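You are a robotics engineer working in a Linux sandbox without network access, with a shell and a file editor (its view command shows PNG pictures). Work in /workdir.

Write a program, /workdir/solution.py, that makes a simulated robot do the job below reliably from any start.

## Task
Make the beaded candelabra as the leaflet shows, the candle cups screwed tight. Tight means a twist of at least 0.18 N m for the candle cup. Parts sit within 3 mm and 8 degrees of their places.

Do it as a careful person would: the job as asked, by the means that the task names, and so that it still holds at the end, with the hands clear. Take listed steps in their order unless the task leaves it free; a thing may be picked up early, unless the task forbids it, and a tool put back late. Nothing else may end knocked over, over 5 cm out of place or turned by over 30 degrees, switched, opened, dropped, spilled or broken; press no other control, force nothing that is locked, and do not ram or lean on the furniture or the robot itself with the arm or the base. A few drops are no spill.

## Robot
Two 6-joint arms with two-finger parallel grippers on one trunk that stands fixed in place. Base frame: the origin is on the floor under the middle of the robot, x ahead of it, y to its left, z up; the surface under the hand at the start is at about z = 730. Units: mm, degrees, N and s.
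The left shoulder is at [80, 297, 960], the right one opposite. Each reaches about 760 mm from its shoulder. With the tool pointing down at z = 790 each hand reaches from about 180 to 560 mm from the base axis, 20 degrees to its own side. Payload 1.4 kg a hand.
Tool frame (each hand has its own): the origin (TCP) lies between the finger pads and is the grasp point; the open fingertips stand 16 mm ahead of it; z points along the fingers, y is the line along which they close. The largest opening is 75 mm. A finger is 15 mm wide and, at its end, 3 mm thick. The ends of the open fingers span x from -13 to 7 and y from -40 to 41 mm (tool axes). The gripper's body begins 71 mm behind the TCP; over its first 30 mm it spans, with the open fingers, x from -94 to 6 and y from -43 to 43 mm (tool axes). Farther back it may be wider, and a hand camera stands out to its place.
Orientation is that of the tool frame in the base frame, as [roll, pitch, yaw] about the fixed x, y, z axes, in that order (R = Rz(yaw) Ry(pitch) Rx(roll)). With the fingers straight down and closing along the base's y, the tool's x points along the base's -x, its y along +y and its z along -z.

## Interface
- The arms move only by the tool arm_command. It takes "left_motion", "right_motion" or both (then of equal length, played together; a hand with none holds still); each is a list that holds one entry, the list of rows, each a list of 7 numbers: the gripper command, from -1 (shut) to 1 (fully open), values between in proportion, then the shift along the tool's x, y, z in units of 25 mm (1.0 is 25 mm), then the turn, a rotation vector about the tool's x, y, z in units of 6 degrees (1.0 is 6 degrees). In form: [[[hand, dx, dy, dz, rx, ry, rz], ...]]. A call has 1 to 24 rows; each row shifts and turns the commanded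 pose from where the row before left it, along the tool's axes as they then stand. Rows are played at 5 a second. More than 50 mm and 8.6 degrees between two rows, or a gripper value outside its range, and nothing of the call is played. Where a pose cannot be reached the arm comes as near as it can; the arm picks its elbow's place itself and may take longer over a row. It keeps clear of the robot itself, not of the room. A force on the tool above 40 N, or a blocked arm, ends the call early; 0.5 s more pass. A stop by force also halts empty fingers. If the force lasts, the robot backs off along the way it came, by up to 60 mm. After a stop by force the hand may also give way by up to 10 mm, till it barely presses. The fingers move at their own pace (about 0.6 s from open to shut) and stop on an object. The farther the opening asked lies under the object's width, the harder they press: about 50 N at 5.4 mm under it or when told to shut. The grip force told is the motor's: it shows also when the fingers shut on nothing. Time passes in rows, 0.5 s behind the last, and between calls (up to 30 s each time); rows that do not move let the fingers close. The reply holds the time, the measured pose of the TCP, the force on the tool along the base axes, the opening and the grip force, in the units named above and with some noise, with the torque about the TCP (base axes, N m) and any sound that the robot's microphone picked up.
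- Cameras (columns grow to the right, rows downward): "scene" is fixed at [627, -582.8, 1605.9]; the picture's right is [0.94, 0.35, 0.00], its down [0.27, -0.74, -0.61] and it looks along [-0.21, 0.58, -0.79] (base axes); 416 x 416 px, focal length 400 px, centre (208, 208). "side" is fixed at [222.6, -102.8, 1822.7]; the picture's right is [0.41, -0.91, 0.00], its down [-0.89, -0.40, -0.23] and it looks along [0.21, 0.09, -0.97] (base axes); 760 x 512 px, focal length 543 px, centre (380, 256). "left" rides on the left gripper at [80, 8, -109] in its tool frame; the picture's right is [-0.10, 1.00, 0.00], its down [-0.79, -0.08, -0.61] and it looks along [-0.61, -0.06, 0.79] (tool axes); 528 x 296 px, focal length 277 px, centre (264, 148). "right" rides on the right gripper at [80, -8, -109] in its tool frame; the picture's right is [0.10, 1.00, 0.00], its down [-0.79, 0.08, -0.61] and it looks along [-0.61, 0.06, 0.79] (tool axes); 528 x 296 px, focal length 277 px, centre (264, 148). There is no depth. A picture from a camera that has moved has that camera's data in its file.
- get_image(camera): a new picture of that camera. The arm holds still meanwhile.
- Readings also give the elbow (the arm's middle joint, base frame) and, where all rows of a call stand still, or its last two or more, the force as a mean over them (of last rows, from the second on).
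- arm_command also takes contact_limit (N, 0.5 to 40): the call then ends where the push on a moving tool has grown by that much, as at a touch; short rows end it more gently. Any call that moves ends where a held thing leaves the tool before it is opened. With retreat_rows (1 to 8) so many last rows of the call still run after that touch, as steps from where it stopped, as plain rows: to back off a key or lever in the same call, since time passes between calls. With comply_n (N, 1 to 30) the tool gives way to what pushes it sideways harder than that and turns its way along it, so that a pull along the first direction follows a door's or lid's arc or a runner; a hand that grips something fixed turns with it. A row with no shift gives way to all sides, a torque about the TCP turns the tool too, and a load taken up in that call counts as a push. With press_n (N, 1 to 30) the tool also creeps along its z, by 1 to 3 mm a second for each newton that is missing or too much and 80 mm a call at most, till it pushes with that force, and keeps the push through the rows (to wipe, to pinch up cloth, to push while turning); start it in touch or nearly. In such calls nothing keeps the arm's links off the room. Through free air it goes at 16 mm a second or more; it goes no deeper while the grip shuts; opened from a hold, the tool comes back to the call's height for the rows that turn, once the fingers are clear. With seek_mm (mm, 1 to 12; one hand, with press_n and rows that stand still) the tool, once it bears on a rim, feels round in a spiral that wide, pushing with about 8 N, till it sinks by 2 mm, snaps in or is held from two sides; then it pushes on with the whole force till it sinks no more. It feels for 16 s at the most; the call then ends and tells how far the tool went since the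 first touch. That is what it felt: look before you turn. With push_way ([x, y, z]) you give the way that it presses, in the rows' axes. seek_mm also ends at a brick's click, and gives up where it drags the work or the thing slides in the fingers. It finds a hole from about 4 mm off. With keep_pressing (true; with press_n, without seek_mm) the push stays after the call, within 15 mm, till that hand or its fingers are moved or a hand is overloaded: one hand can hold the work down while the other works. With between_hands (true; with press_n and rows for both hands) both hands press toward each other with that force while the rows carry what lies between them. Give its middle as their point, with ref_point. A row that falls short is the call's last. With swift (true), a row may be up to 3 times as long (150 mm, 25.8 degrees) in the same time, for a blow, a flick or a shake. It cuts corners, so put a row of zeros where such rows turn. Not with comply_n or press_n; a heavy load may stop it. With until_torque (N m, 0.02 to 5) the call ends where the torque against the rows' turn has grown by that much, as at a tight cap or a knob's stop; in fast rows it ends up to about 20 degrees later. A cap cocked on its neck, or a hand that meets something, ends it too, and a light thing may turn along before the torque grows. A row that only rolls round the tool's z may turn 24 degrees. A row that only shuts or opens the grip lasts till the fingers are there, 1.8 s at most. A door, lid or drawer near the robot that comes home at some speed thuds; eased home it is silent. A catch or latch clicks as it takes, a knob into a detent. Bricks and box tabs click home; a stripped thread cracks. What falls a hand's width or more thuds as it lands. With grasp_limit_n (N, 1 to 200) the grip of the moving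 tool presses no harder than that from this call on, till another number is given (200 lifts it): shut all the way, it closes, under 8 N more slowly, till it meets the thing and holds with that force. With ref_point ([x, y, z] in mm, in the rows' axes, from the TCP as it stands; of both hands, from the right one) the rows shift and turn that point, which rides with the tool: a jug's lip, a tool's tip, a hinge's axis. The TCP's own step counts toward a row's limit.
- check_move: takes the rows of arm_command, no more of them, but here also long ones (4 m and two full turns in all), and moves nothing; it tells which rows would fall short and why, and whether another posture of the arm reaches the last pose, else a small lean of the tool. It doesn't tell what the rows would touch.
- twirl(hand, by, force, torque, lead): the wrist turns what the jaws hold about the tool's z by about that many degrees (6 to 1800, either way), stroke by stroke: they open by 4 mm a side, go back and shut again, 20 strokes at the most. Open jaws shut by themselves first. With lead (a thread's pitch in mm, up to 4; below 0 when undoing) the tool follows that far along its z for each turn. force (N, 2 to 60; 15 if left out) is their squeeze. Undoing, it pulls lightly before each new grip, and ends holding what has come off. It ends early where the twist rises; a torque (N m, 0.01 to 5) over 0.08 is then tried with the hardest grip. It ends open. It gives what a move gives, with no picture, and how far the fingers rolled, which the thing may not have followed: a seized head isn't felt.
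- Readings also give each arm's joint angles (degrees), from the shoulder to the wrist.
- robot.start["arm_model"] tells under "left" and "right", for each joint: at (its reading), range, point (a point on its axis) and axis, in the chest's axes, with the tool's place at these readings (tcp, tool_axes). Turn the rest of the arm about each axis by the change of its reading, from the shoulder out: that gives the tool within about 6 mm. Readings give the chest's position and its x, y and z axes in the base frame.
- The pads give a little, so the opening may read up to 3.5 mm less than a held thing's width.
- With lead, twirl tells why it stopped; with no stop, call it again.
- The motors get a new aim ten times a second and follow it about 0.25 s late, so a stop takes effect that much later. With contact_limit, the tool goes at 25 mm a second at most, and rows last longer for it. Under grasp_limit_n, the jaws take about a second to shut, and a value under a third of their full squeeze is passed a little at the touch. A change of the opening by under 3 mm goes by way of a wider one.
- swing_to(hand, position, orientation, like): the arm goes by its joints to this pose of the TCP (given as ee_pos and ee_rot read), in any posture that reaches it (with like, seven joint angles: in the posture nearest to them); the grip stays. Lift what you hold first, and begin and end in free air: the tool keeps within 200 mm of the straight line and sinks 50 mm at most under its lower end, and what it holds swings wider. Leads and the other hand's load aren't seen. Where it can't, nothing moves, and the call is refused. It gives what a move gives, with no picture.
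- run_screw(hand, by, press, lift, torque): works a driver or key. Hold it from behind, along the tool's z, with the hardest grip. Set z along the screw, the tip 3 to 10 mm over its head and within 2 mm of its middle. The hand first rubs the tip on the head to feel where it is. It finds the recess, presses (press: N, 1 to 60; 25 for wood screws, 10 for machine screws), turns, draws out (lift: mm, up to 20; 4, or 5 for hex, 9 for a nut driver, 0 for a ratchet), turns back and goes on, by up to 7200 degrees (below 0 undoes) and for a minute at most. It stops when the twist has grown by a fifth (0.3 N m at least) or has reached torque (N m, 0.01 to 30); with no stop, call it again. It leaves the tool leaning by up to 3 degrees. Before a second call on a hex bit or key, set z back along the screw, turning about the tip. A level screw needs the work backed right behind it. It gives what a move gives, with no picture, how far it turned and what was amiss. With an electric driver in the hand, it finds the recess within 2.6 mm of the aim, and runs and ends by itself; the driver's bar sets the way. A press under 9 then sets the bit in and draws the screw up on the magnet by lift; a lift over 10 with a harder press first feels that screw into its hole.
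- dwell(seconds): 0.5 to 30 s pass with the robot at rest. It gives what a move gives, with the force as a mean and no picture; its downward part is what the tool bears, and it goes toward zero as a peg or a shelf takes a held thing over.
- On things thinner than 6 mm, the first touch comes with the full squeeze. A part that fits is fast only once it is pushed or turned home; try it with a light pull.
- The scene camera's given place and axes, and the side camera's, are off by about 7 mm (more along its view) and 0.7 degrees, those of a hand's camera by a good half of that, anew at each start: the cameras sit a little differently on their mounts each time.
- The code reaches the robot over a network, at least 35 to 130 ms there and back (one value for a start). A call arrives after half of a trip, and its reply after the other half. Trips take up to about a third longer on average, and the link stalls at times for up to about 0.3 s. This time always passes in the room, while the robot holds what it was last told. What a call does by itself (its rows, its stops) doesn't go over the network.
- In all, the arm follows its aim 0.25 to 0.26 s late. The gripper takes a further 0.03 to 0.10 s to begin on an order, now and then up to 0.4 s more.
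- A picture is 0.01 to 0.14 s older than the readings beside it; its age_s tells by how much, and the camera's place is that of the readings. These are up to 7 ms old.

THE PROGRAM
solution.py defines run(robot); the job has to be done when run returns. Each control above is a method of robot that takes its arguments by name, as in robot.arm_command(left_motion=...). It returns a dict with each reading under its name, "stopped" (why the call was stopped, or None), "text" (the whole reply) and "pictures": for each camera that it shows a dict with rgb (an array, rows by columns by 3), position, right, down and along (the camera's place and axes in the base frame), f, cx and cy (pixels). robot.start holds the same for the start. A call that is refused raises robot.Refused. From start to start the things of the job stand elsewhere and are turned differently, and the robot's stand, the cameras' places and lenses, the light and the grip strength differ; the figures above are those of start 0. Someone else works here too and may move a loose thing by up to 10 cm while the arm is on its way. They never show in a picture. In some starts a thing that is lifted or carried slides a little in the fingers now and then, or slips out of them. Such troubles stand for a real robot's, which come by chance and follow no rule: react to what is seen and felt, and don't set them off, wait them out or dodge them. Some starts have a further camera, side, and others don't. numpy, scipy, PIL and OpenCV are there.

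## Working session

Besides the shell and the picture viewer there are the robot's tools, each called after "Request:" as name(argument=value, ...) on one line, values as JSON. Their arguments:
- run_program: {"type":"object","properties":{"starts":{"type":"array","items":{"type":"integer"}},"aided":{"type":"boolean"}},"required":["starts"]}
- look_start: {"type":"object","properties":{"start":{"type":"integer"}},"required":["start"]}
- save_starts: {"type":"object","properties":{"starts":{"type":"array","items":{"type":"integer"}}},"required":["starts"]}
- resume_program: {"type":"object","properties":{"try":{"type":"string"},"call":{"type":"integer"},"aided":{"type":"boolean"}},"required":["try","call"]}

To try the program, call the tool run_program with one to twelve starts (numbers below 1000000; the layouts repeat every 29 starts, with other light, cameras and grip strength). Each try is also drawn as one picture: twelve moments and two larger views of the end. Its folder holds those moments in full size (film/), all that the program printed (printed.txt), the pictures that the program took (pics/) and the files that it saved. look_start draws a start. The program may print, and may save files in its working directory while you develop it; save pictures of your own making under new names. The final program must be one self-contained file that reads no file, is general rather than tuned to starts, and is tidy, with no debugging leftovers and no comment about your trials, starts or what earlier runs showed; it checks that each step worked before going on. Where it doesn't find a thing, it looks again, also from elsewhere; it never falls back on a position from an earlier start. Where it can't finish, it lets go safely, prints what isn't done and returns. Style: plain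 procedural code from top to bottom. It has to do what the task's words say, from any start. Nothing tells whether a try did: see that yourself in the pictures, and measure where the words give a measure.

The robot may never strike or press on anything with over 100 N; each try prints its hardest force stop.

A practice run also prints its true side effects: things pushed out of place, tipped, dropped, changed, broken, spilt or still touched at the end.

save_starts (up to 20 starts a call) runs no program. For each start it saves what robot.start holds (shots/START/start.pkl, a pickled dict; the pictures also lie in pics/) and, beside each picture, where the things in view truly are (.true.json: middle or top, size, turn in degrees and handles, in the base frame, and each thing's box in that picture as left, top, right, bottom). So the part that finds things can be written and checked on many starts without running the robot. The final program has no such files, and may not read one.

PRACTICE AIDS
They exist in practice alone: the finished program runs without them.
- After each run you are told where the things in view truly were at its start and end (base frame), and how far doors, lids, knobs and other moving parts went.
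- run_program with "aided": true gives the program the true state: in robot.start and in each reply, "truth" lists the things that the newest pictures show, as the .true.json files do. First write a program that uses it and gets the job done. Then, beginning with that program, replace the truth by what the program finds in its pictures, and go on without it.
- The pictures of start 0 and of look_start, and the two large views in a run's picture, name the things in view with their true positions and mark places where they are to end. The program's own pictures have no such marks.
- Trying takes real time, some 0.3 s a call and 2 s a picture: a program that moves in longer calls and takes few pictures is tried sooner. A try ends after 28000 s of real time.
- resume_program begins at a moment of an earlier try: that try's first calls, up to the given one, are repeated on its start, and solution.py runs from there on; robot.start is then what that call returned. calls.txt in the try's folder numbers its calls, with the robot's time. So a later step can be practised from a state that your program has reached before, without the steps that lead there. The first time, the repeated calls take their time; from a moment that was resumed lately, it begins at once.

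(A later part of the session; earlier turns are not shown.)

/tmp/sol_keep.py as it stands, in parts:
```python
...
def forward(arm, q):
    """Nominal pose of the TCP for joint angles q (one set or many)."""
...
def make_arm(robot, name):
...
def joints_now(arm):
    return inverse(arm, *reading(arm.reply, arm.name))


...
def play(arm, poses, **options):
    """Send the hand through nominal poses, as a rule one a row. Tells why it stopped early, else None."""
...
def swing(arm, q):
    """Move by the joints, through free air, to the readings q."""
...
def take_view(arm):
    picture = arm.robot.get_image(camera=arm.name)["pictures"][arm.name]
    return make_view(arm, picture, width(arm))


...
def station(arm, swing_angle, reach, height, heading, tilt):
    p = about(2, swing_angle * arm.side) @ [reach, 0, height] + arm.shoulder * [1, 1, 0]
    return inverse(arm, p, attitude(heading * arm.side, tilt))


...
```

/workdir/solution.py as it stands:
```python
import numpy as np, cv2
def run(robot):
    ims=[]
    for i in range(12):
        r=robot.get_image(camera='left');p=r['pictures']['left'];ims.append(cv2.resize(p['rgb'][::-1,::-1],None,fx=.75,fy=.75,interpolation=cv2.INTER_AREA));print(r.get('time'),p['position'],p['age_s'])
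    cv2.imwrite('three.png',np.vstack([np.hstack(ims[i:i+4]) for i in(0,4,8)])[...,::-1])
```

View /workdir/runs/017_start55/three.png

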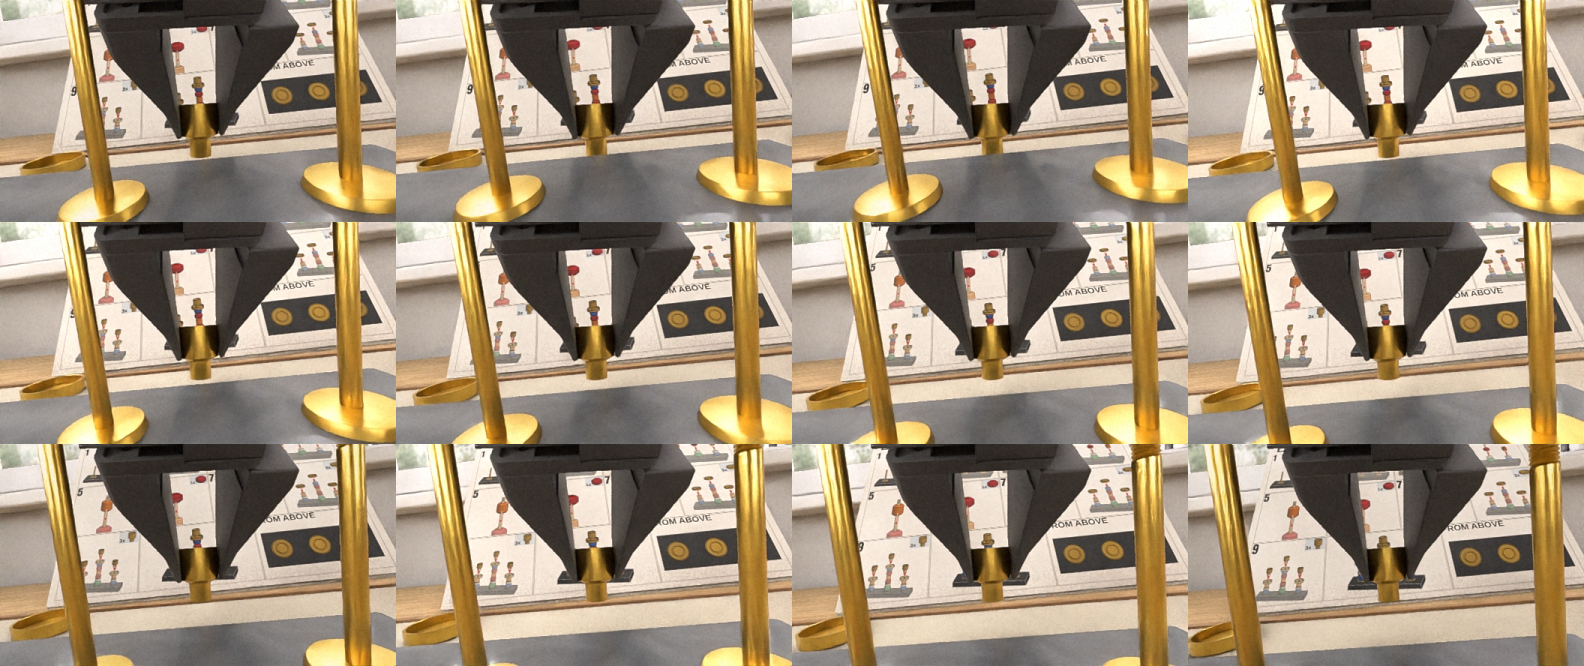

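```bash
cd /workdir && cat > dev/x4.py <<'E'

def experiment(robot):
    S=cv2.SIFT_create(contrastThreshold=0.02)
    def shift(a,b):
        F=[S.detectAndCompute(cv2.cvtColor(v.rgb,cv2.COLOR_RGB2GRAY),cv2.erode((v.free*255).astype(np.uint8),np.ones((31,31)))) for v in (a,b)]
        M=[np.subtract(F[0][0][p.queryIdx].pt,F[1][0][p.trainIdx].pt) for p,q in cv2.BFMatcher().knnMatch(F[0][1],F[1][1],k=2) if p.distance<.7*q.distance]
        return np.median(M,0) if M else None
    A=[make_arm(robot,n) for n in('left','right')]
    for arm in A: swing(arm,station(arm,*PARKED))
    arm=A[0]
    def at(elbow,z=930,tilt=50):
        Q=[station(arm,10,r,z,10,tilt) for r in np.arange(250,720,.2)]
        return min(Q,key=lambda q:abs(q[2]-elbow))
    P={(e,z):at(e,z) for e,z in[(27,890),(42,930),(34,930),(27,930),(60,930),(90,930),(120,930),(42,890)]}
    def go(a,b,n):
        play(arm,[forward(arm,q) for q in np.linspace(P[a],P[b],n+1)[1:]])
        u=take_view(arm);q=joints_now(arm);play(arm,[arm.aim]*10);v=take_view(arm)
        say(a,b,n,'px',shift(u,v),'dq',q-joints_now(arm),'off',joints_now(arm)-P[b],'F',arm.reply['left_wrist_force'])
    swing(arm,P[42,930]);play(arm,[arm.aim]*10)
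    for n in(5,12): go((42,930),(27,890),n);go((27,890),(42,930),n)
    go((42,930),(42,890),5);go((42,890),(42,930),5)
    go((42,930),(27,930),5);go((27,930),(42,930),5)
    for n in(8,20): go((42,930),(90,930),n);go((90,930),(42,930),n)
    go((42,930),(60,930),3);go((60,930),(120,930),8);go((120,930),(60,930),8)
E
python3 dev/mk.py dbg x4
```

```text
1794 lines
```

Request:
run_program(starts=[55,35], aided=true)

```text
start 55: the program ran to its end; ended at 87 s after 64 calls; force stops 0; side effects: none; picture: runs/018_start55/film.png
truly, at the start (base frame, mm): blue round bead middle [404.0, 190.0, 740.0], turned -89.0 degrees; white disc bead middle [624.0, -189.0, 736.0], turned 176.0 degrees; orange barrel bead middle [692.0, 507.0, 742.0], turned 88.0 degrees; drip dish middle [676.0, 239.0, 744.0], turned 83.0 degrees; green large round bead middle [490.0, -43.0, 752.0], turned -55.0 degrees; white disc bead middle [414.0, 331.0, 736.0], turned -42.0 degrees; red lantern bead middle [506.0, 153.0, 749.0], turned 101.0 degrees; orange barrel bead middle [488.0, 409.0, 751.0], turned 135.0 degrees; red lantern bead middle [660.0, -37.0, 749.0], turned 114.0 degrees; blue round bead middle [474.0, 345.0, 749.0], turned -98.0 degrees; drip dish middle [680.0, 389.0, 744.0], turned 24.0 degrees; blue round bead middle [382.0, 33.0, 740.0], turned -9.0 degrees; white disc bead middle [408.0, 105.0, 736.0], turned -44.0 degrees; orange barrel bead middle [537.0, -126.0, 751.0], turned 41.0 degrees; drip dish middle [486.0, 58.0, 744.0], turned 169.0 degrees; candle cup middle [402.0, -21.0, 748.0], turned -93.0 degrees
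truly, at the end (base frame, mm): blue round bead middle [404.0, 190.0, 740.0], turned -89.0 degrees; white disc bead middle [624.0, -189.0, 736.0], turned 176.0 degrees; orange barrel bead middle [692.0, 507.0, 742.0], turned 88.0 degrees; drip dish middle [676.0, 239.0, 744.0], turned 83.0 degrees; green large round bead middle [490.0, -43.0, 752.0], turned -55.0 degrees; white disc bead middle [414.0, 331.0, 736.0], turned -42.0 degrees; red lantern bead middle [506.0, 153.0, 749.0], turned 101.0 degrees; orange barrel bead middle [488.0, 409.0, 751.0], turned 135.0 degrees; red lantern bead middle [660.0, -37.0, 749.0], turned 114.0 degrees; blue round bead middle [474.0, 345.0, 749.0], turned -98.0 degrees; drip dish middle [680.0, 389.0, 744.0], turned 24.0 degrees; blue round bead middle [382.0, 33.0, 740.0], turned -9.0 degrees; white disc bead middle [408.0, 105.0, 736.0], turned -44.0 degrees; orange barrel bead middle [537.0, -126.0, 751.0], turned 41.0 degrees; drip dish middle [486.0, 58.0, 744.0], turned 169.0 degrees; candle cup middle [402.0, -21.0, 748.0], turned -93.0 degrees
end 86.6 None

start 35: the program ran to its end; ended at 87 s after 64 calls; force stops 0; side effects: none; picture: runs/018_start35/film.png
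truly, at the start (base frame, mm): blue round bead middle [350.0, 43.0, 740.0], turned -76.0 degrees; white disc bead middle [557.0, -321.0, 736.0], turned 122.0 degrees; orange barrel bead middle [532.0, 313.0, 751.0], turned 134.0 degrees; drip dish middle [544.0, 414.0, 735.0], turned -173.0 degrees; green large round bead middle [380.0, -298.0, 743.0], turned -139.0 degrees; white disc bead middle [636.0, 44.0, 745.0], turned -90.0 degrees; red lantern bead middle [440.0, 38.0, 749.0], turned 178.0 degrees; orange barrel bead middle [698.0, 381.0, 742.0], turned 69.0 degrees; red lantern bead middle [382.0, -162.0, 742.0], turned 55.0 degrees; blue round bead middle [460.0, 393.0, 740.0], turned 67.0 degrees; drip dish middle [754.0, 298.0, 735.0], turned 44.0 degrees; blue round bead middle [730.0, -281.0, 740.0], turned -73.0 degrees; white disc bead middle [344.0, 239.0, 736.0], turned 75.0 degrees; orange barrel bead middle [414.0, -75.0, 751.0], turned -90.0 degrees; drip dish middle [476.0, -120.0, 744.0], turned 34.0 degrees; candle cup middle [649.0, -35.0, 757.0], turned 5.0 degrees
truly, at the end (base frame, mm): blue round bead middle [350.0, 43.0, 740.0], turned -76.0 degrees; white disc bead middle [557.0, -321.0, 736.0], turned 122.0 degrees; orange barrel bead middle [532.0, 313.0, 751.0], turned 134.0 degrees; drip dish middle [544.0, 414.0, 735.0], turned -173.0 degrees; green large round bead middle [380.0, -298.0, 743.0], turned -139.0 degrees; white disc bead middle [636.0, 44.0, 745.0], turned -90.0 degrees; red lantern bead middle [440.0, 38.0, 749.0], turned 178.0 degrees; orange barrel bead middle [698.0, 381.0, 742.0], turned 69.0 degrees; red lantern bead middle [382.0, -162.0, 742.0], turned 55.0 degrees; blue round bead middle [460.0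, 393.0, 740.0], turned 67.0 degrees; drip dish middle [754.0, 298.0, 735.0], turned 44.0 degrees; blue round bead middle [730.0, -281.0, 740.0], turned -73.0 degrees; white disc bead middle [344.0, 239.0, 736.0], turned 75.0 degrees; orange barrel bead middle [414.0, -75.0, 751.0], turned -90.0 degrees; drip dish middle [476.0, -120.0, 744.0], turned 34.0 degrees; candle cup middle [649.0, -35.0, 757.0], turned 5.0 degrees
end 86.6 None
```

```bash
cd /workdir && cut -c1-200 runs/018_*/out.txt
```

```text
  15.1 #8 (42, 930) (27, 890) 5 px [ -6.  -23.3] dq [ 0.  -0.  -0.3  0.3 -0.   0. ] off [ 0.2 -0.1  0.6  0.2 -0.5  0.2] F [4.4, 1.3, 0.1]
  19.5 #12 (27, 890) (42, 930) 5 px [  4.2  18.2] dq [ 0.   0.2  0.2  0.1 -0.   0. ] off [ 0.2  0.3  0.  -0.6 -0.4  0.2] F [-2.1, -0.5, -1.1]
  25.2 #16 (42, 930) (27, 890) 12 px [-0.2 -0.9] dq [-0.  -0.1  0.1 -0.1  0.  -0. ] off [ 0.2  0.  -0.2  0.4 -0.5  0.2] F [2.1, 0.3, -0.7]
  30.9 #20 (27, 890) (42, 930) 12 px [-0.1 -0.1] dq [-0.  -0.1  0.1 -0.1  0.  -0. ] off [ 0.2  0.6 -0.8 -0.1 -0.4  0.2] F [1.9, 0.3, 0.3]
  35.2 #24 (42, 930) (42, 890) 5 px [ 0.1 -1.2] dq [ 0.  -0.2  0.2 -0.  -0.   0. ] off [ 0.1 -0.3  0.9 -0.5 -0.5  0.2] F [-2.3, -1.0, -0.1]
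  39.5 #28 (42, 890) (42, 930) 5 px [-0.   0.3] dq [-0.   0.2 -0.2  0.1  0.  -0. ] off [ 0.2  0.4 -0.2 -0.3 -0.4  0.2] F [0.4, 0.9, -0.7]
  43.8 #32 (42, 930) (27, 930) 5 px [ -4.8 -19.6] dq [ 0.   0.3 -0.6  0.5 -0.   0. ] off [ 0.2  0.   0.4  0.1 -0.4  0.2] F [2.4, 0.5, 0.7]
  48.2 #36 (27, 930) (42, 930) 5 px [  5.1  20.5] dq [ 0.   0.1  0.4  0.1 -0.   0. ] off [ 0.2  0.5 -0.5  0.  -0.4  0.2] F [1.0, 0.1, -0.2]
  53.1 #40 (42, 930) (90, 930) 8 px [ 0.   0.1] dq [ 0.   0.  -0.1  0.1 -0.1  0.1] off [ 0.1  0.4 -0.2 -0.1 -0.2  0. ] F [1.8, 0.5, -0.4]
  58.0 #44 (90, 930) (42, 930) 8 px [-0.2 -0.8] dq [-0.   0.  -0.1  0.   0.  -0. ] off [ 0.1 -0.1 -0.1  0.1 -0.3  0.1] F [0.9, 0.2, 1.3]
  65.3 #48 (42, 930) (90, 930) 20 px [ 0.  0.] dq [-0.   0.  -0.1  0.1  0.  -0. ] off [ 0.1  0.1 -0.   0.1 -0.2  0. ] F [2.7, -0.1, -0.1]
  72.8 #52 (90, 930) (42, 930) 20 px [-0.1  0.1] dq [-0.   0.1 -0.1  0.1  0.1 -0. ] off [ 0.1 -0.2  0.3 -0.3 -0.3  0.1] F [-2.2, 0.0, -0.7]
  76.9 #56 (42, 930) (60, 930) 3 px [-0.1  0. ] dq [ 0.   0.1 -0.2  0.  -0.   0. ] off [ 0.   0.   0.3 -0.2 -0.3  0.1] F [1.4, 0.6, 0.0]
  81.7 #60 (60, 930) (120, 930) 8 px [-0.  -0.1] dq [ 0.  -0.   0.  -0.1 -0.   0. ] off [ 0.1  0.3 -0.  -0.2 -0.1 -0.1] F [1.7, 0.3, -0.7]
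  86.6 #64 (120, 930) (60, 930) 8 px [ 0.1 -0.3] dq [ 0.   0.  -0.2  0.2  0.1 -0.1] off [ 0.1 -0.   0.3 -0.4 -0.4  0.2] F [-2.8, -0.5, -0.1]
  14.3 #8 (42, 930) (27, 890) 5 px [-13.1 -38.6] dq [-0.   0.5 -0.9  1.4  0.  -0. ] off [-0.1 -0.1  0.4  0.1 -0.   0.1] F [3.9, 1.3, -0.3]
  18.9 #12 (27, 890) (42, 930) 5 px [ 13.1  43.4] dq [-0.   0.1  0.1  0.1  0.  -0. ] off [-0.   0.2  0.2 -0.7  0.   0. ] F [-1.9, -1.0, -0.9]
  24.7 #16 (42, 930) (27, 890) 12 px [ -8.5 -25.8] dq [-0.  -0.1 -0.1 -0.1  0.  -0. ] off [-0.   1.3 -1.8  1.5  0.   0.1] F [5.1, 1.1, -0.1]
  30.4 #20 (27, 890) (42, 930) 12 px [ 0.1  0.4] dq [ 0.  -0.   0.1 -0.  -0.   0. ] off [-0.   0.6 -0.7  0.   0.   0.1] F [2.2, 1.0, -0.6]
  34.8 #24 (42, 930) (42, 890) 5 px [-0.1 -0.3] dq [-0.  -0.1  0.2 -0.1  0.  -0. ] off [-0.   0.2 -0.7  0.6  0.   0. ] F [-0.3, -0.2, 0.1]
  39.2 #28 (42, 890) (42, 930) 5 px [ 0.   0.2] dq [ 0.  -0.1  0.2 -0.2 -0.   0. ] off [-0.1  0.4 -0.5  0.1  0.1  0. ] F [0.3, 0.6, -0.6]
  43.5 #32 (42, 930) (27, 930) 5 px [ -9.8 -32.4] dq [ 0.   0.4 -1.1  0.6 -0.   0. ] off [-0.1 -0.1  0.9  0.1  0.1  0. ] F [5.2, 1.3, 0.5]
  47.9 #36 (27, 930) (42, 930) 5 px [  9.8  34. ] dq [ 0.   0.   0.4 -0.  -0.   0. ] off [-0.   0.3  0.1 -0.3  0.   0.1] F [-1.9, -0.2, -1.6]
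  52.9 #40 (42, 930) (90, 930) 8 px [-0. -0.] dq [-0.   0.  -0.1  0.1  0.  -0. ] off [-0.1  0.4 -0.1 -0.1  0.1 -0. ] F [1.7, -0.7, 0.2]
  57.9 #44 (90, 930) (42, 930) 8 px [-2.  -6.1] dq [-0.   0.1 -0.5  0.1  0.  -0. ] off [-0.   0.2 -0.3  0.3  0.   0.1] F [1.9, 0.1, 0.4]
  65.4 #48 (42, 930) (90, 930) 20 px [-0.2 -0.2] dq [ 0.   0.  -0.1 -0.1 -0.   0. ] off [-0.   0.3 -0.1  0.1  0.1 -0. ] F [1.6, 0.8, -0.8]
  72.7 #52 (90, 930) (42, 930) 20 px [ 0. -0.] dq [ 0.  -0.   0.1 -0.1  0.   0. ] off [-0.   0.3 -0.5  0.2  0.2  0. ] F [-1.5, -0.6, 0.2]
  76.7 #56 (42, 930) (60, 930) 3 px [ 0.9  2.9] dq [ 0.  -0.2  0.7 -0.3 -0.1  0. ] off [-0.   0.5 -0.2  0.1  0.1  0.1] F [-1.5, 0.5, -1.2]
  81.6 #60 (60, 930) (120, 930) 8 px [-0.  -0.2] dq [-0. -0. -0. -0.  0. -0.] off [-0.2  0.3  0.1 -0.2  0.4 -0.2] F [2.1, 0.0, 0.8]
  86.6 #64 (120, 930) (60, 930) 8 px [ 0.  0.] dq [-0.   0.   0.1 -0.1  0.  -0. ] off [ 0.  -0.1  0.3 -0.2  0.   0.1] F [-1.4, -0.3, -1.0]
```

```bash
cd /workdir && cut -c1-190 runs/015_start35/out.txt | sed -n '4,9p' ; echo ...; cut -c1-190 runs/015_start35/out.txt | tail -12; echo; awk '/FIT dish -1/{f=1} f' runs/015_start29/out.txt | cut -c1-190 | head -40
```

```text
  56.8 #56 PLAN 1 () None
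  56.8 #56 PLAN blue (1,) left [ 460.1  395.5  740.6] h13 t32 lift 0 cost 0.2 onto -20
  66.2 #58  look v26 1.06 moved [ 0.6 -1.   0.8] axis [ 0.  0.  1.] err [ 0.7  1.5  1.3] tilt 0
  69.4 #61  close v27 True [ 0.5 -0.6  0.1] err [ 0.8  1.4  1.6] tilt 0 elbow 119
  71.5 #63  take [ 3. -0.  8.] w 26.1
  74.8 #66  held v28 1.01 [ 2.8 -0.1  7. ] lean [-0.8  0.3] err [ 0.1  0.7  0.8] tilt 0
...
 476.1 #377  FEEL dish True [ -0.6   0.6 -12.7] F [-0.3, -0.5, -0.2]
 478.6 #380  seen v93 1.00 0.4 err [ 0.2  2.5 -1. ] tilt 0
 478.6 #380 == FIT dish -1 True cpu 27
 478.6 #380 PLAN dish (0,) None
 478.6 #380 PLAN 1 () None
 501.7 #398 SEARCHED [ 529.8   47.5  739. ] {} [('dish', array([ 752.9,  299.5,  735. ]), array([ 0.,  0.,  1.]), 0.88)]
 501.7 #398 PLAN dish (0,) None
 501.7 #398 PLAN 1 () None
 526.4 #416 SEARCHED [ 529.8   47.5  739. ] {} [('dish', array([ 753.5,  299.1,  735. ]), array([ 0.,  0.,  1.]), 0.9)]
 526.4 #416 PLAN dish (0,) None
 526.4 #416 PLAN 1 () None
 526.4 #416 == FIT dish 0 False cpu 32

 461.3 #366 == FIT dish -1 True cpu 25
 461.3 #366 PLAN dish (0,) None
 461.3 #366 PLAN 1 () None
 525.8 #420 SEARCHED [ 528.9   41.4  739. ] {} [('dish', array([ 775.7, -248.1,  734.9]), array([ 0.,  0.,  1.]), 0.95)]
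 525.8 #420 PLAN dish (0,) None
 525.8 #420 PLAN 1 () None
 592.7 #474 SEARCHED [ 528.9   41.4  739. ] {} [('dish', array([ 775.2, -248. ,  735.1]), array([ 0.,  0.,  1.]), 0.96)]
 592.7 #474 PLAN dish (0,) None
 592.7 #474 PLAN 1 () None
 592.7 #474 == FIT dish 0 False cpu 31
```

```bash
cd /workdir && cut -c1-190 runs/015_start29/out.txt | sed -n '1p;4,14p'; sed -n 1,3p runs/015_start35/out.txt | cut -c1-200; grep -n "h.* t\(50\|53\|56\)\|elbow [23][0-9]$" runs/015_*/out.txt | cut -c10-190 | head -40
```

```text
  55.9 #56 calibrated True (array([ 531.9,   43.9,    0. ]), array([ 171., -171.,  246.]), {}, [('red', 0.95), ('white', 0.93), ('white', 0.85)])
  55.9 #56 PLAN 0 () None
  55.9 #56 PLAN blue (1,) left [ 417.8  413.2  740.5] h18 t32 lift 0 cost 0.2 onto -21
  64.9 #58  look v26 1.05 moved [ 0.5 -2.2 -0.4] axis [ 0.  0.  1.] err [ 1.3 -1.9  0.2] tilt 0
  68.1 #61  close v27 True [ 0.4 -0.2  0.1] err [ 1.7 -2.3  0.2] tilt 0 elbow 133
  70.2 #63  take [ 2.9 -0.   7.8] w 25.7
  74.9 #67  held v28 1.05 [ 2.  -0.1  6.7] lean [ 0.1  0. ] err [ 0.4 -1.6 -1.3] tilt 0
  74.9 #67  rod 0.60 [-1.3 -0.3 -1.1] hl [-1.1 -0.8 -1.1]
  81.0 #71  FEEL blue True [ -0.3  -0.4 -13.4] F [0.5, 0.4, 1.4]
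  86.1 #75  seen v29 0.81 0.6 err [ 1.9 -1.1 -0.5] tilt 0
  86.1 #75 == FIT blue 1 True cpu 9
  86.1 #75 PLAN blue (-1,) left [ 484.8 -104.3  749.3] h-56 t32 lift 0 cost 0.4 onto -35
  56.8 #56 calibrated True (array([ 532.3,   46.5,    0.3]), array([ 180., -225.,  192.]), {}, [('dish', 0.89), ('white', 0.87), ('red', 0.81)])
  56.8 #56    [ 0.2  0.1  0.2 -3.2 -0.9 -3.9  0.3  0.  -0.1  0.1 -0.7  0.   0.   0.  -0.  -0.5 -0.   0.4  0.3  0.3 -2.4  1.  -4.6 -0.   0.1 -0.2]
  56.8 #56    [ 0.4  0.5  0.5  2.9 -0.8 -0.5 -0.3 -0.  -0.2 -0.1 -0.8  0.1  0.1 -0.1 -0.2 -0.5  0.   0.3 -0.2  0.3  1.3 -4.9 -2.2 -0.   0.1  0.1]
start29/out.txt:130: 409.0 #327 PLAN dish (-1,) right [ 729.8 -257.8  734.9] h16 t50 lift 0 cost 1.9 onto 29
start29/out.txt:132: 418.5 #333  close v81 True [-0.1  0.5  1.4] err [-5.3 -2.2 -2.1] tilt 0 elbow 36
start29/out.txt:134: 422.4 #336 PLAN dish (-1,) right [ 723.7 -258.2  732.9] h28 t50 lift 0 cost 4.2 onto 29
start29/out.txt:135: 422.4 #336 PLAN dish () right [ 723.7 -258.2  732.9] h28 t50 lift 0 cost 4.2 onto None
start30/out.txt:97: 324.6 #262  close v67 True [-0.7 -0.8 -1.2] err [-2.  -0.5 -0.9] tilt 0 elbow 39
start30/out.txt:246: 854.0 #618  close v131 True [ 0.3  1.2 -0.6]  elbow 37
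start34/out.txt:55: 200.3 #156 PLAN white (0,) left [ 742.7  210.6  736. ] h5 t50 lift 0 cost 6.5 onto -37
start34/out.txt:56: 200.3 #156 PLAN white () left [ 742.7  210.6  736. ] h-25 t53 lift 0 cost 4.7 onto None
start34/out.txt:58: 210.6 #162  close v47 True [-2.1  0.3 -0.2] err [-1.2  0.3 -2.1] tilt 0 elbow 29
start35/out.txt:56: 208.5 #165  close v48 True [ 2.1  0.1 -1. ] err [ 4.9 -0.3 -1.1] tilt 0 elbow 30
start35/out.txt:68: 244.4 #192  close v53 True [ 0.3 -0.4  0.1] err [ 2.  -0.3  1.2] tilt 0 elbow 39
start36/out.txt:246: 863.8 #616  close v129 True [ 2.1  0.7 -4.7]  elbow 32
start44/out.txt:273: 964.3 #664 PLAN cup (0,) right [ 723.1 -150.8  747.9] h25 t50 lift 0 cost 2.8 onto 40
start50/out.txt:211: 678.8 #542 PLAN green () right [ 335.3    1.1  745.2] h30 t53 lift 0 cost 8.5 onto None
start50/out.txt:218: 695.0 #550 PLAN green () right [ 334.6    1.2  745.3] h30 t53 lift 0 cost 10.5 onto None
start50/out.txt:343:1055.6 #833 PLAN green () left [657.3 -11.2 752.2] h-58 t53 lift 13.5 cost 16.6 onto None
start51/out.txt:57: 225.5 #171  close v51 True [ 1.1  0.8 -0.5] err [-3.5  2.9  0.8] tilt 0 elbow 37
start51/out.txt:97: 333.9 #255  close v68 True [ 2.2 -0.1 -1.8] err [ 1.  -3.5 -4. ] tilt 0 elbow 32
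start55/out.txt:4:  56.2 #56 PLAN cup () left [ 687.9  105.8  756.9] h7 t50 lift 0 cost 2.8 onto None
start55/out.txt:6:  72.6 #63  close v27 True [ 3.2 -1.  -0.3]  elbow 26
```

```bash
cd /workdir; ls; ls dev; wc -l dev/*.py | tail -40; cat dev/mk.py
```

```text
dev
pics
runs
shots
solution.py
start0
arm.py
bases.pkl
bases.py
build.sh
cal.py
cal0.py
cal1.py
cal2.py
cal3.py
cal4.py
cal_old.py
colstat.py
common.py
crops.py
dbg.py
e1.py
e2.py
e3.py
far.py
fing.py
geo.py
geo2.py
job.py
kin.py
known.py
lg.py
lib0.py
mk.py
mov.py
mx.py
off.py
old
plan.py
pnp0.py
reach.py
refit.py
rep.py
rp.py
sheet.py
show.py
sv.py
t1.py
t2.py
t3.py
t4.py
t5.py
v1.py
v2.py
v3.py
v4.py
v5.py
v6.py
vis.py
vis0.py
vis_old.py
w1.py
w10.py
w11.py
w12.py
w13.py
w14.py
w15.py
w16.py
w17.py
w18.py
w19.py
w2.py
w20.py
w21.py
w22.py
w3.py
w4.py
w5.py
w6.py
w7.py
w8.py
w9.py
x1.py
x2.py
x3.py
x4.py
xlib.py
    26 dev/t3.py
    29 dev/t4.py
    11 dev/t5.py
     5 dev/v1.py
    19 dev/v2.py
    34 dev/v3.py
    15 dev/v4.py
    20 dev/v5.py
    22 dev/v6.py
   304 dev/vis.py
    66 dev/vis0.py
   283 dev/vis_old.py
    12 dev/w1.py
    32 dev/w10.py
    14 dev/w11.py
    15 dev/w12.py
    24 dev/w13.py
    14 dev/w14.py
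    20 dev/w15.py
     9 dev/w16.py
    11 dev/w17.py
    17 dev/w18.py
    24 dev/w19.py
     6 dev/w2.py
    25 dev/w20.py
    20 dev/w21.py
    13 dev/w22.py
     8 dev/w3.py
     9 dev/w4.py
    17 dev/w5.py
    12 dev/w6.py
    24 dev/w7.py
    19 dev/w8.py
    10 dev/w9.py
     3 dev/x1.py
    45 dev/x2.py
    21 dev/x3.py
    24 dev/x4.py
    27 dev/xlib.py
  3781 total
# usage: mk.py experiment.py  -> solution.py with logging; which(robot) gives the saved start nearest to this one
import sys,os;sys.path.insert(0,'/workdir/dev');import common
from off import source
K={s:[*common.load(s)[0]['left_ee_pos'],*common.load(s)[0]['right_ee_pos']] for s in range(40)}
extra=''.join(source(n) for n in sys.argv[1:])
if extra: extra+=f'\nKEYS={K}\ndef which(robot): return min(KEYS,key=lambda s:np.linalg.norm(np.array(KEYS[s])-[*robot.start["left_ee_pos"],*robot.start["right_ee_pos"]]))\n'
s=source('arm','mov','vis','cal','plan','sv','job')+extra
compile(s,'solution.py','exec');open('/workdir/solution.py','w').write(s);print(s.count('\n'),'lines')
if extra:
    import pickle,glob,numpy as np
    C={}
    for f in glob.glob('/workdir/runs/*/cal.pkl'):
        E,base,P,leaf=pickle.load(open(f,'rb'));r=lambda x:np.round(x,2).tolist()
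        C[int(f.split('start')[1].split('/')[0])]=(r(E),r(base),[(k,r(c)) for k,c in P],r(leaf))
    open('/workdir/solution.py','a').write(f'''CACHE={C}
def cached(robot):
    E,base,P,leaf=CACHE[which(robot)]
    job=SimpleNamespace(arms=[make_arm(robot,n) for n in("left","right")],busy=None,letdowns=[],failed_poses=[],held=None,stacks={{r:[] for r in ROD_TIP}},base=np.array(base),tray=np.array(base),leaflet=np.array(leaf),
        parts=[SimpleNamespace(kind=k,centre=np.array(c),axis=UP,failures=0) for k,c in P])
    for a,e in zip(job.arms,E): a.errors=np.array(e);swing(a,station(a,*PARKED))
    STATE.job=job;return job
''')
```

```bash
cd /workdir/dev; cat arm.py mov.py
```

```text
import itertools
from types import SimpleNamespace

import cv2
import numpy as np
from scipy.optimize import least_squares
from scipy.spatial.transform import Rotation

UP = np.array([0.0, 0.0, 1.0])
CROSS = np.array([np.cross(np.eye(3), axis) for axis in np.eye(3)])

# ---------------------------------------------------------------- arm model

FLANGE = np.array([[0.0, 0, 1], [0, 1, 0], [-1, 0, 0]])
WRIST_TO_TCP = np.array([44.0, 0, 166.3])
# Expected size of each error of an arm: joint zeros, place and lean of its foot,
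# joint gains, sag, and the place and turn of its camera.
SPREAD = np.array([0.7, 0.7, 0.8, 4, 2.5, 3] + [1.5] * 3 + [0.5] * 2 + [0.4] * 6 + [0.8] * 3 + [4] * 3 + [0.4] * 3)
USUAL = np.array([0, 0.3, 0.3] + [0] * 7 + [-0.55] + [0] * 4 + [-0.2, 0] + [0.2, 0.05, 0.38] + [0] * 6)
LIMITS = np.array([(-100, 100), (-20, 110), (20, 156), (-80, 84), (-80, 80), (-114, 114)])


def turn(vector):
    """Rotation matrix (or matrices) of a rotation vector in degrees."""
    return Rotation.from_rotvec(vector, degrees=True).as_matrix()


def about(axis, angle):
    """Rotation matrix (or matrices) about the x, y or z axis."""
    angle = np.radians(angle)[..., None, None]
    return np.eye(3) + np.sin(angle) * CROSS[axis] + (1 - np.cos(angle)) * (CROSS[axis] @ CROSS[axis])


def angle_of(R):
    return Rotation.from_matrix(R).as_rotvec(degrees=True)


def attitude(heading, tilt):
    """Tool axes with level jaws, the fingers leaning from straight down toward heading."""
    return about(2, heading) @ about(1, -tilt) @ np.diag([-1.0, 1, -1])


def heading_of(R):
    return np.degrees(np.arctan2(-R[0, 1], R[1, 1]))


def ahead_of(R):
    """The level direction in which the tool faces."""
    return about(2, heading_of(R))[:, 0]


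def forward(arm, q):
    """Nominal pose of the TCP for joint angles q (one set or many)."""
    q = np.moveaxis(q, -1, 0)
    R = about(2, q[0])
    p = arm.shoulder + R @ [20, 0, 0]
    for angle, link in ((q[1], [0, 0, 264]), (q[2] - 90, [245, 0, 60]), (q[3], [74, 0, 0])):
        R = R @ about(1, angle)
        p = p + R @ link
    R = R @ about(2, q[4]) @ about(0, q[5]) @ FLANGE
    return p + R @ WRIST_TO_TCP, R


def inverse(arm, p, R):
    """Nominal joint angles for a pose; a pose too far away gives the stretched arm."""
    w = p - arm.shoulder - R @ WRIST_TO_TCP
    swing = np.arctan2(w[1], w[0])
    M = about(2, -np.degrees(swing)) @ R
    yaw, pitch = np.arcsin(M[1, 2]), np.arctan2(-M[2, 2], M[0, 2])
    N = (about(1, np.degrees(pitch)) @ about(2, np.degrees(yaw))).T @ M
    u, v = np.hypot(w[0], w[1]) - 20 - 74 * np.cos(pitch), w[2] + 74 * np.sin(pitch)
    upper, fore = 264, np.hypot(245, 60)
    bend = np.arccos(np.clip((u * u + v * v - upper ** 2 - fore ** 2) / (2 * upper * fore), -1, 1))
    lift = np.arctan2(u, v) - np.arctan2(fore * np.sin(bend), upper + fore * np.cos(bend))
    elbow = bend + np.arctan2(60, 245)
    return np.degrees([swing, lift, elbow, pitch - lift - elbow + np.pi / 2, yaw, np.arctan2(N[1, 0], -N[2, 0])])


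def true_joints(q, errors):
    level = np.radians(np.cumsum(q[..., 1:4], -1) - [0, 90, 90])
    hand = np.cos(level[..., 2])
    fore = np.cos(level[..., 1] - 0.24) + 0.3 * hand
    q = q + errors[:6] + errors[11:17] * (q - [0, 25, 85, 50, 0, 0]) / 50
    q[..., 1:4] += errors[17:20] * np.stack([np.sin(level[..., 0]) + 0.7 * fore - 1, fore - 1, hand - 0.3], -1)
    return q


def true_pose(arm, q, errors):
    """Where the tool truly is when its joints read q."""
    lean = turn([errors[9], errors[10], 0])
    p, R = forward(arm, true_joints(q, errors))
    middle = forward(arm, true_joints(arm.middle, errors))[0]
    return (p - middle) @ lean.T + forward(arm, arm.middle)[0] + errors[6:9], lean @ R


def camera_pose(arm, q, errors):
    p, R = true_pose(arm, q, errors)
    return p + R @ (arm.mount[0] + errors[20:23]), R @ arm.mount[1] @ turn(errors[23:26])


def within_limits(q, margin=0):
    return bool(np.all(np.abs(q - LIMITS.mean(1)) < np.ptp(LIMITS, axis=1) / 2 - margin))


def joints_for(arm, p, R, margin=0):
    """Joint readings at which the tool truly has this pose, or None if it is out of reach."""
    q = inverse(arm, p, R)
    if not within_limits(q, -3):
        return None
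    for _ in range(8):
        reached = true_pose(arm, q, arm.errors)
        if np.linalg.norm(reached[0] - p) < 0.1 and np.abs(reached[1] - R).max() < 0.001:
            return q if within_limits(q, margin) and within_limits(true_joints(q, arm.errors), margin) else None
        goal = forward(arm, q)
        q = inverse(arm, goal[0] + p - reached[0], R @ reached[1].T @ goal[1])
    return None


def reading(reply, name):
    return (np.array(reply[name + "_ee_pos"]),
            Rotation.from_euler("xyz", reply[name + "_ee_rot"], degrees=True).as_matrix())


def given_camera(picture):
    axes = np.array([picture["right"], picture["down"], picture["along"]]).T
    return np.array(picture["position"]), Rotation.from_matrix(axes).as_matrix()


def make_arm(robot, name):
    side = 1 if name == "left" else -1
    p, R = reading(robot.start, name)
    place, axes = given_camera(robot.start["pictures"][name])
    arm = SimpleNamespace(robot=robot, name=name, side=side, shoulder=np.array([60.0, 300 * side, 960]),
                          mount=(R.T @ (place - p), R.T @ axes), errors=USUAL,
                          aim=(p, R), grip=1.0, reply=robot.start)
    arm.middle = inverse(arm, np.array([420.0, 280 * side, 850]), attitude(0, 0))
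    return arm


def joints_now(arm):
    return inverse(arm, *reading(arm.reply, arm.name))


def pose_now(arm):
    return true_pose(arm, joints_now(arm), arm.errors)


def pose_aimed(arm):
    return true_pose(arm, inverse(arm, *arm.aim), arm.errors)


# ---------------------------------------------------------------- moving

def gap_between(first, last):
    """Shift and turn from one pose to another, in the first one's axes."""
    return first[1].T @ (last[0] - first[0]), angle_of(first[1].T @ last[1])


def steps_between(first, last, count):
    spin = gap_between(first, last)[1]
    return [(first[0] + (last[0] - first[0]) * s, first[1] @ turn(spin * s)) for s in np.arange(1, count + 1) / count]


def play(arm, poses, **options):
    """Send the hand through nominal poses, as a rule one a row. Tells why it stopped early, else None."""
    steps = [arm.aim]
    for pose in poses:
        shift, spin = np.linalg.norm(gap_between(steps[-1], pose), axis=1)
        steps += steps_between(steps[-1], pose, int(max(shift / 48, spin / 8.4)) + 1)
    for first in range(0, len(steps) - 1, 24):
        path = steps[first:first + 25]
        rows = [[float(value) for value in (arm.grip, *shift / 25, *spin / 6)]
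                for shift, spin in map(gap_between, path, path[1:])]
        try:
            arm.reply = arm.robot.arm_command(**{arm.name + "_motion": [rows]}, **options)
        except arm.robot.Refused as refusal:
            return f"refused: {refusal}"
        stop = arm.reply["stopped"] or ("out of reach" if "out of reach" in arm.reply["text"] else None)
        arm.aim = path[-1]
        if stop:
            p, R = reading(arm.reply, arm.name)
            arm.aim = p, (nearest_on(path, p, R)[1] if "on the row's line" in stop else R)
            return stop
    return None


def nearest_on(path, p, R):
    """The pose along a path of poses that lies nearest to the given one."""
    steps = path[:1] + [step for first, last in zip(path, path[1:]) for step in steps_between(first, last, 20)]
    return min(steps, key=lambda step: np.sum((step[0] - p) ** 2) + 1e4 * np.sum((step[1] - R) ** 2))


def resync(arm):
    """Correct the reckoned aim, which stops leave uncertain: in free air it lies close to the reading."""
    p, R = reading(arm.reply, arm.name)
    shift, spin = gap_between((p, R), arm.aim)
    arm.aim = p + R @ np.clip(shift, -1.5, 1.5), R @ turn(np.clip(spin, -0.7, 0.7))


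def swing(arm, q):
    """Move by the joints, through free air, to the readings q."""
    start = inverse(arm, *arm.aim)
    for count in itertools.count(1):
        p, R = forward(arm, np.linspace(start, q, count + 1))
        shift = np.linalg.norm(np.diff(p, axis=0), axis=1).max()
        spin = np.linalg.norm(angle_of(np.swapaxes(R[:-1], 1, 2) @ R[1:]), axis=1).max()
        if shift < 40 and spin < 8 and abs(q[2] - start[2]) / count < 0.15 * min(q[2], start[2]):
            halt = play(arm, list(zip(p[1:], R[1:])))
            resync(arm)
            return halt


def follow(arm, poses, **options):
    """Move the tool through true poses, as far as they can be reached; a straight elbow goes slowly, lest it swing."""
    path = [joints_for(arm, p, R, margin=-1) for p, R in poses]
    stops = [inverse(arm, *arm.aim)] + [q for q in path if q is not None]
    steps = [q for a, b in zip(stops, stops[1:]) for q in np.linspace(a, b, int(7 * abs(b[2] - a[2]) / b[2]) + 2)[1:]]
    halt = play(arm, [forward(arm, q) for q in steps], **options)
    return halt or ("out of reach" if path[-1] is None else None)


def line(arm, p, R=None, pace=20, **options):
    """Move the TCP in a straight line to a true pose."""
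    start = pose_aimed(arm)
    goal = p, start[1] if R is None else R
    shift, spin = np.linalg.norm(gap_between(start, goal), axis=1)
    return follow(arm, steps_between(start, goal, int(max(shift / pace, spin / 7)) + 1), **options)


def trailing(arm):
    return pose_aimed(arm)[0] - pose_now(arm)[0]


def steer(arm, point, goal):
    """Move so that a point of the tool frame comes to a goal, allowing for how the arm now trails its aim."""
    return line(arm, goal - pose_now(arm)[1] @ point + np.clip(trailing(arm), -6, 6))


def sink(arm, depth, force, pace=5):
    """Go straight down, at the most until something pushes back with this force."""
    return line(arm, pose_aimed(arm)[0] - depth * UP, pace=pace, contact_limit=force)


def withdraw(arm, up, back):
    """Draw the hand up and back into free air, or further back where it can't rise."""
    p, R = pose_aimed(arm)
    goals = [p + up * UP - (back + more) * ahead_of(R) for more in (0, 15, 30)] + [p - (back + 20) * ahead_of(R)]
    line(arm, next((goal for goal in goals if joints_for(arm, goal, R) is not None), goals[0]), pace=15)
    resync(arm)


def shut_jaws(arm):
    arm.grip = -1.0
    play(arm, [arm.aim])


def open_jaws(arm, opening):
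    arm.grip = opening / 37.5 - 1
    play(arm, [arm.aim] * 2)
    resync(arm)


def width(arm):
    return arm.reply[arm.name + "_width"]
```

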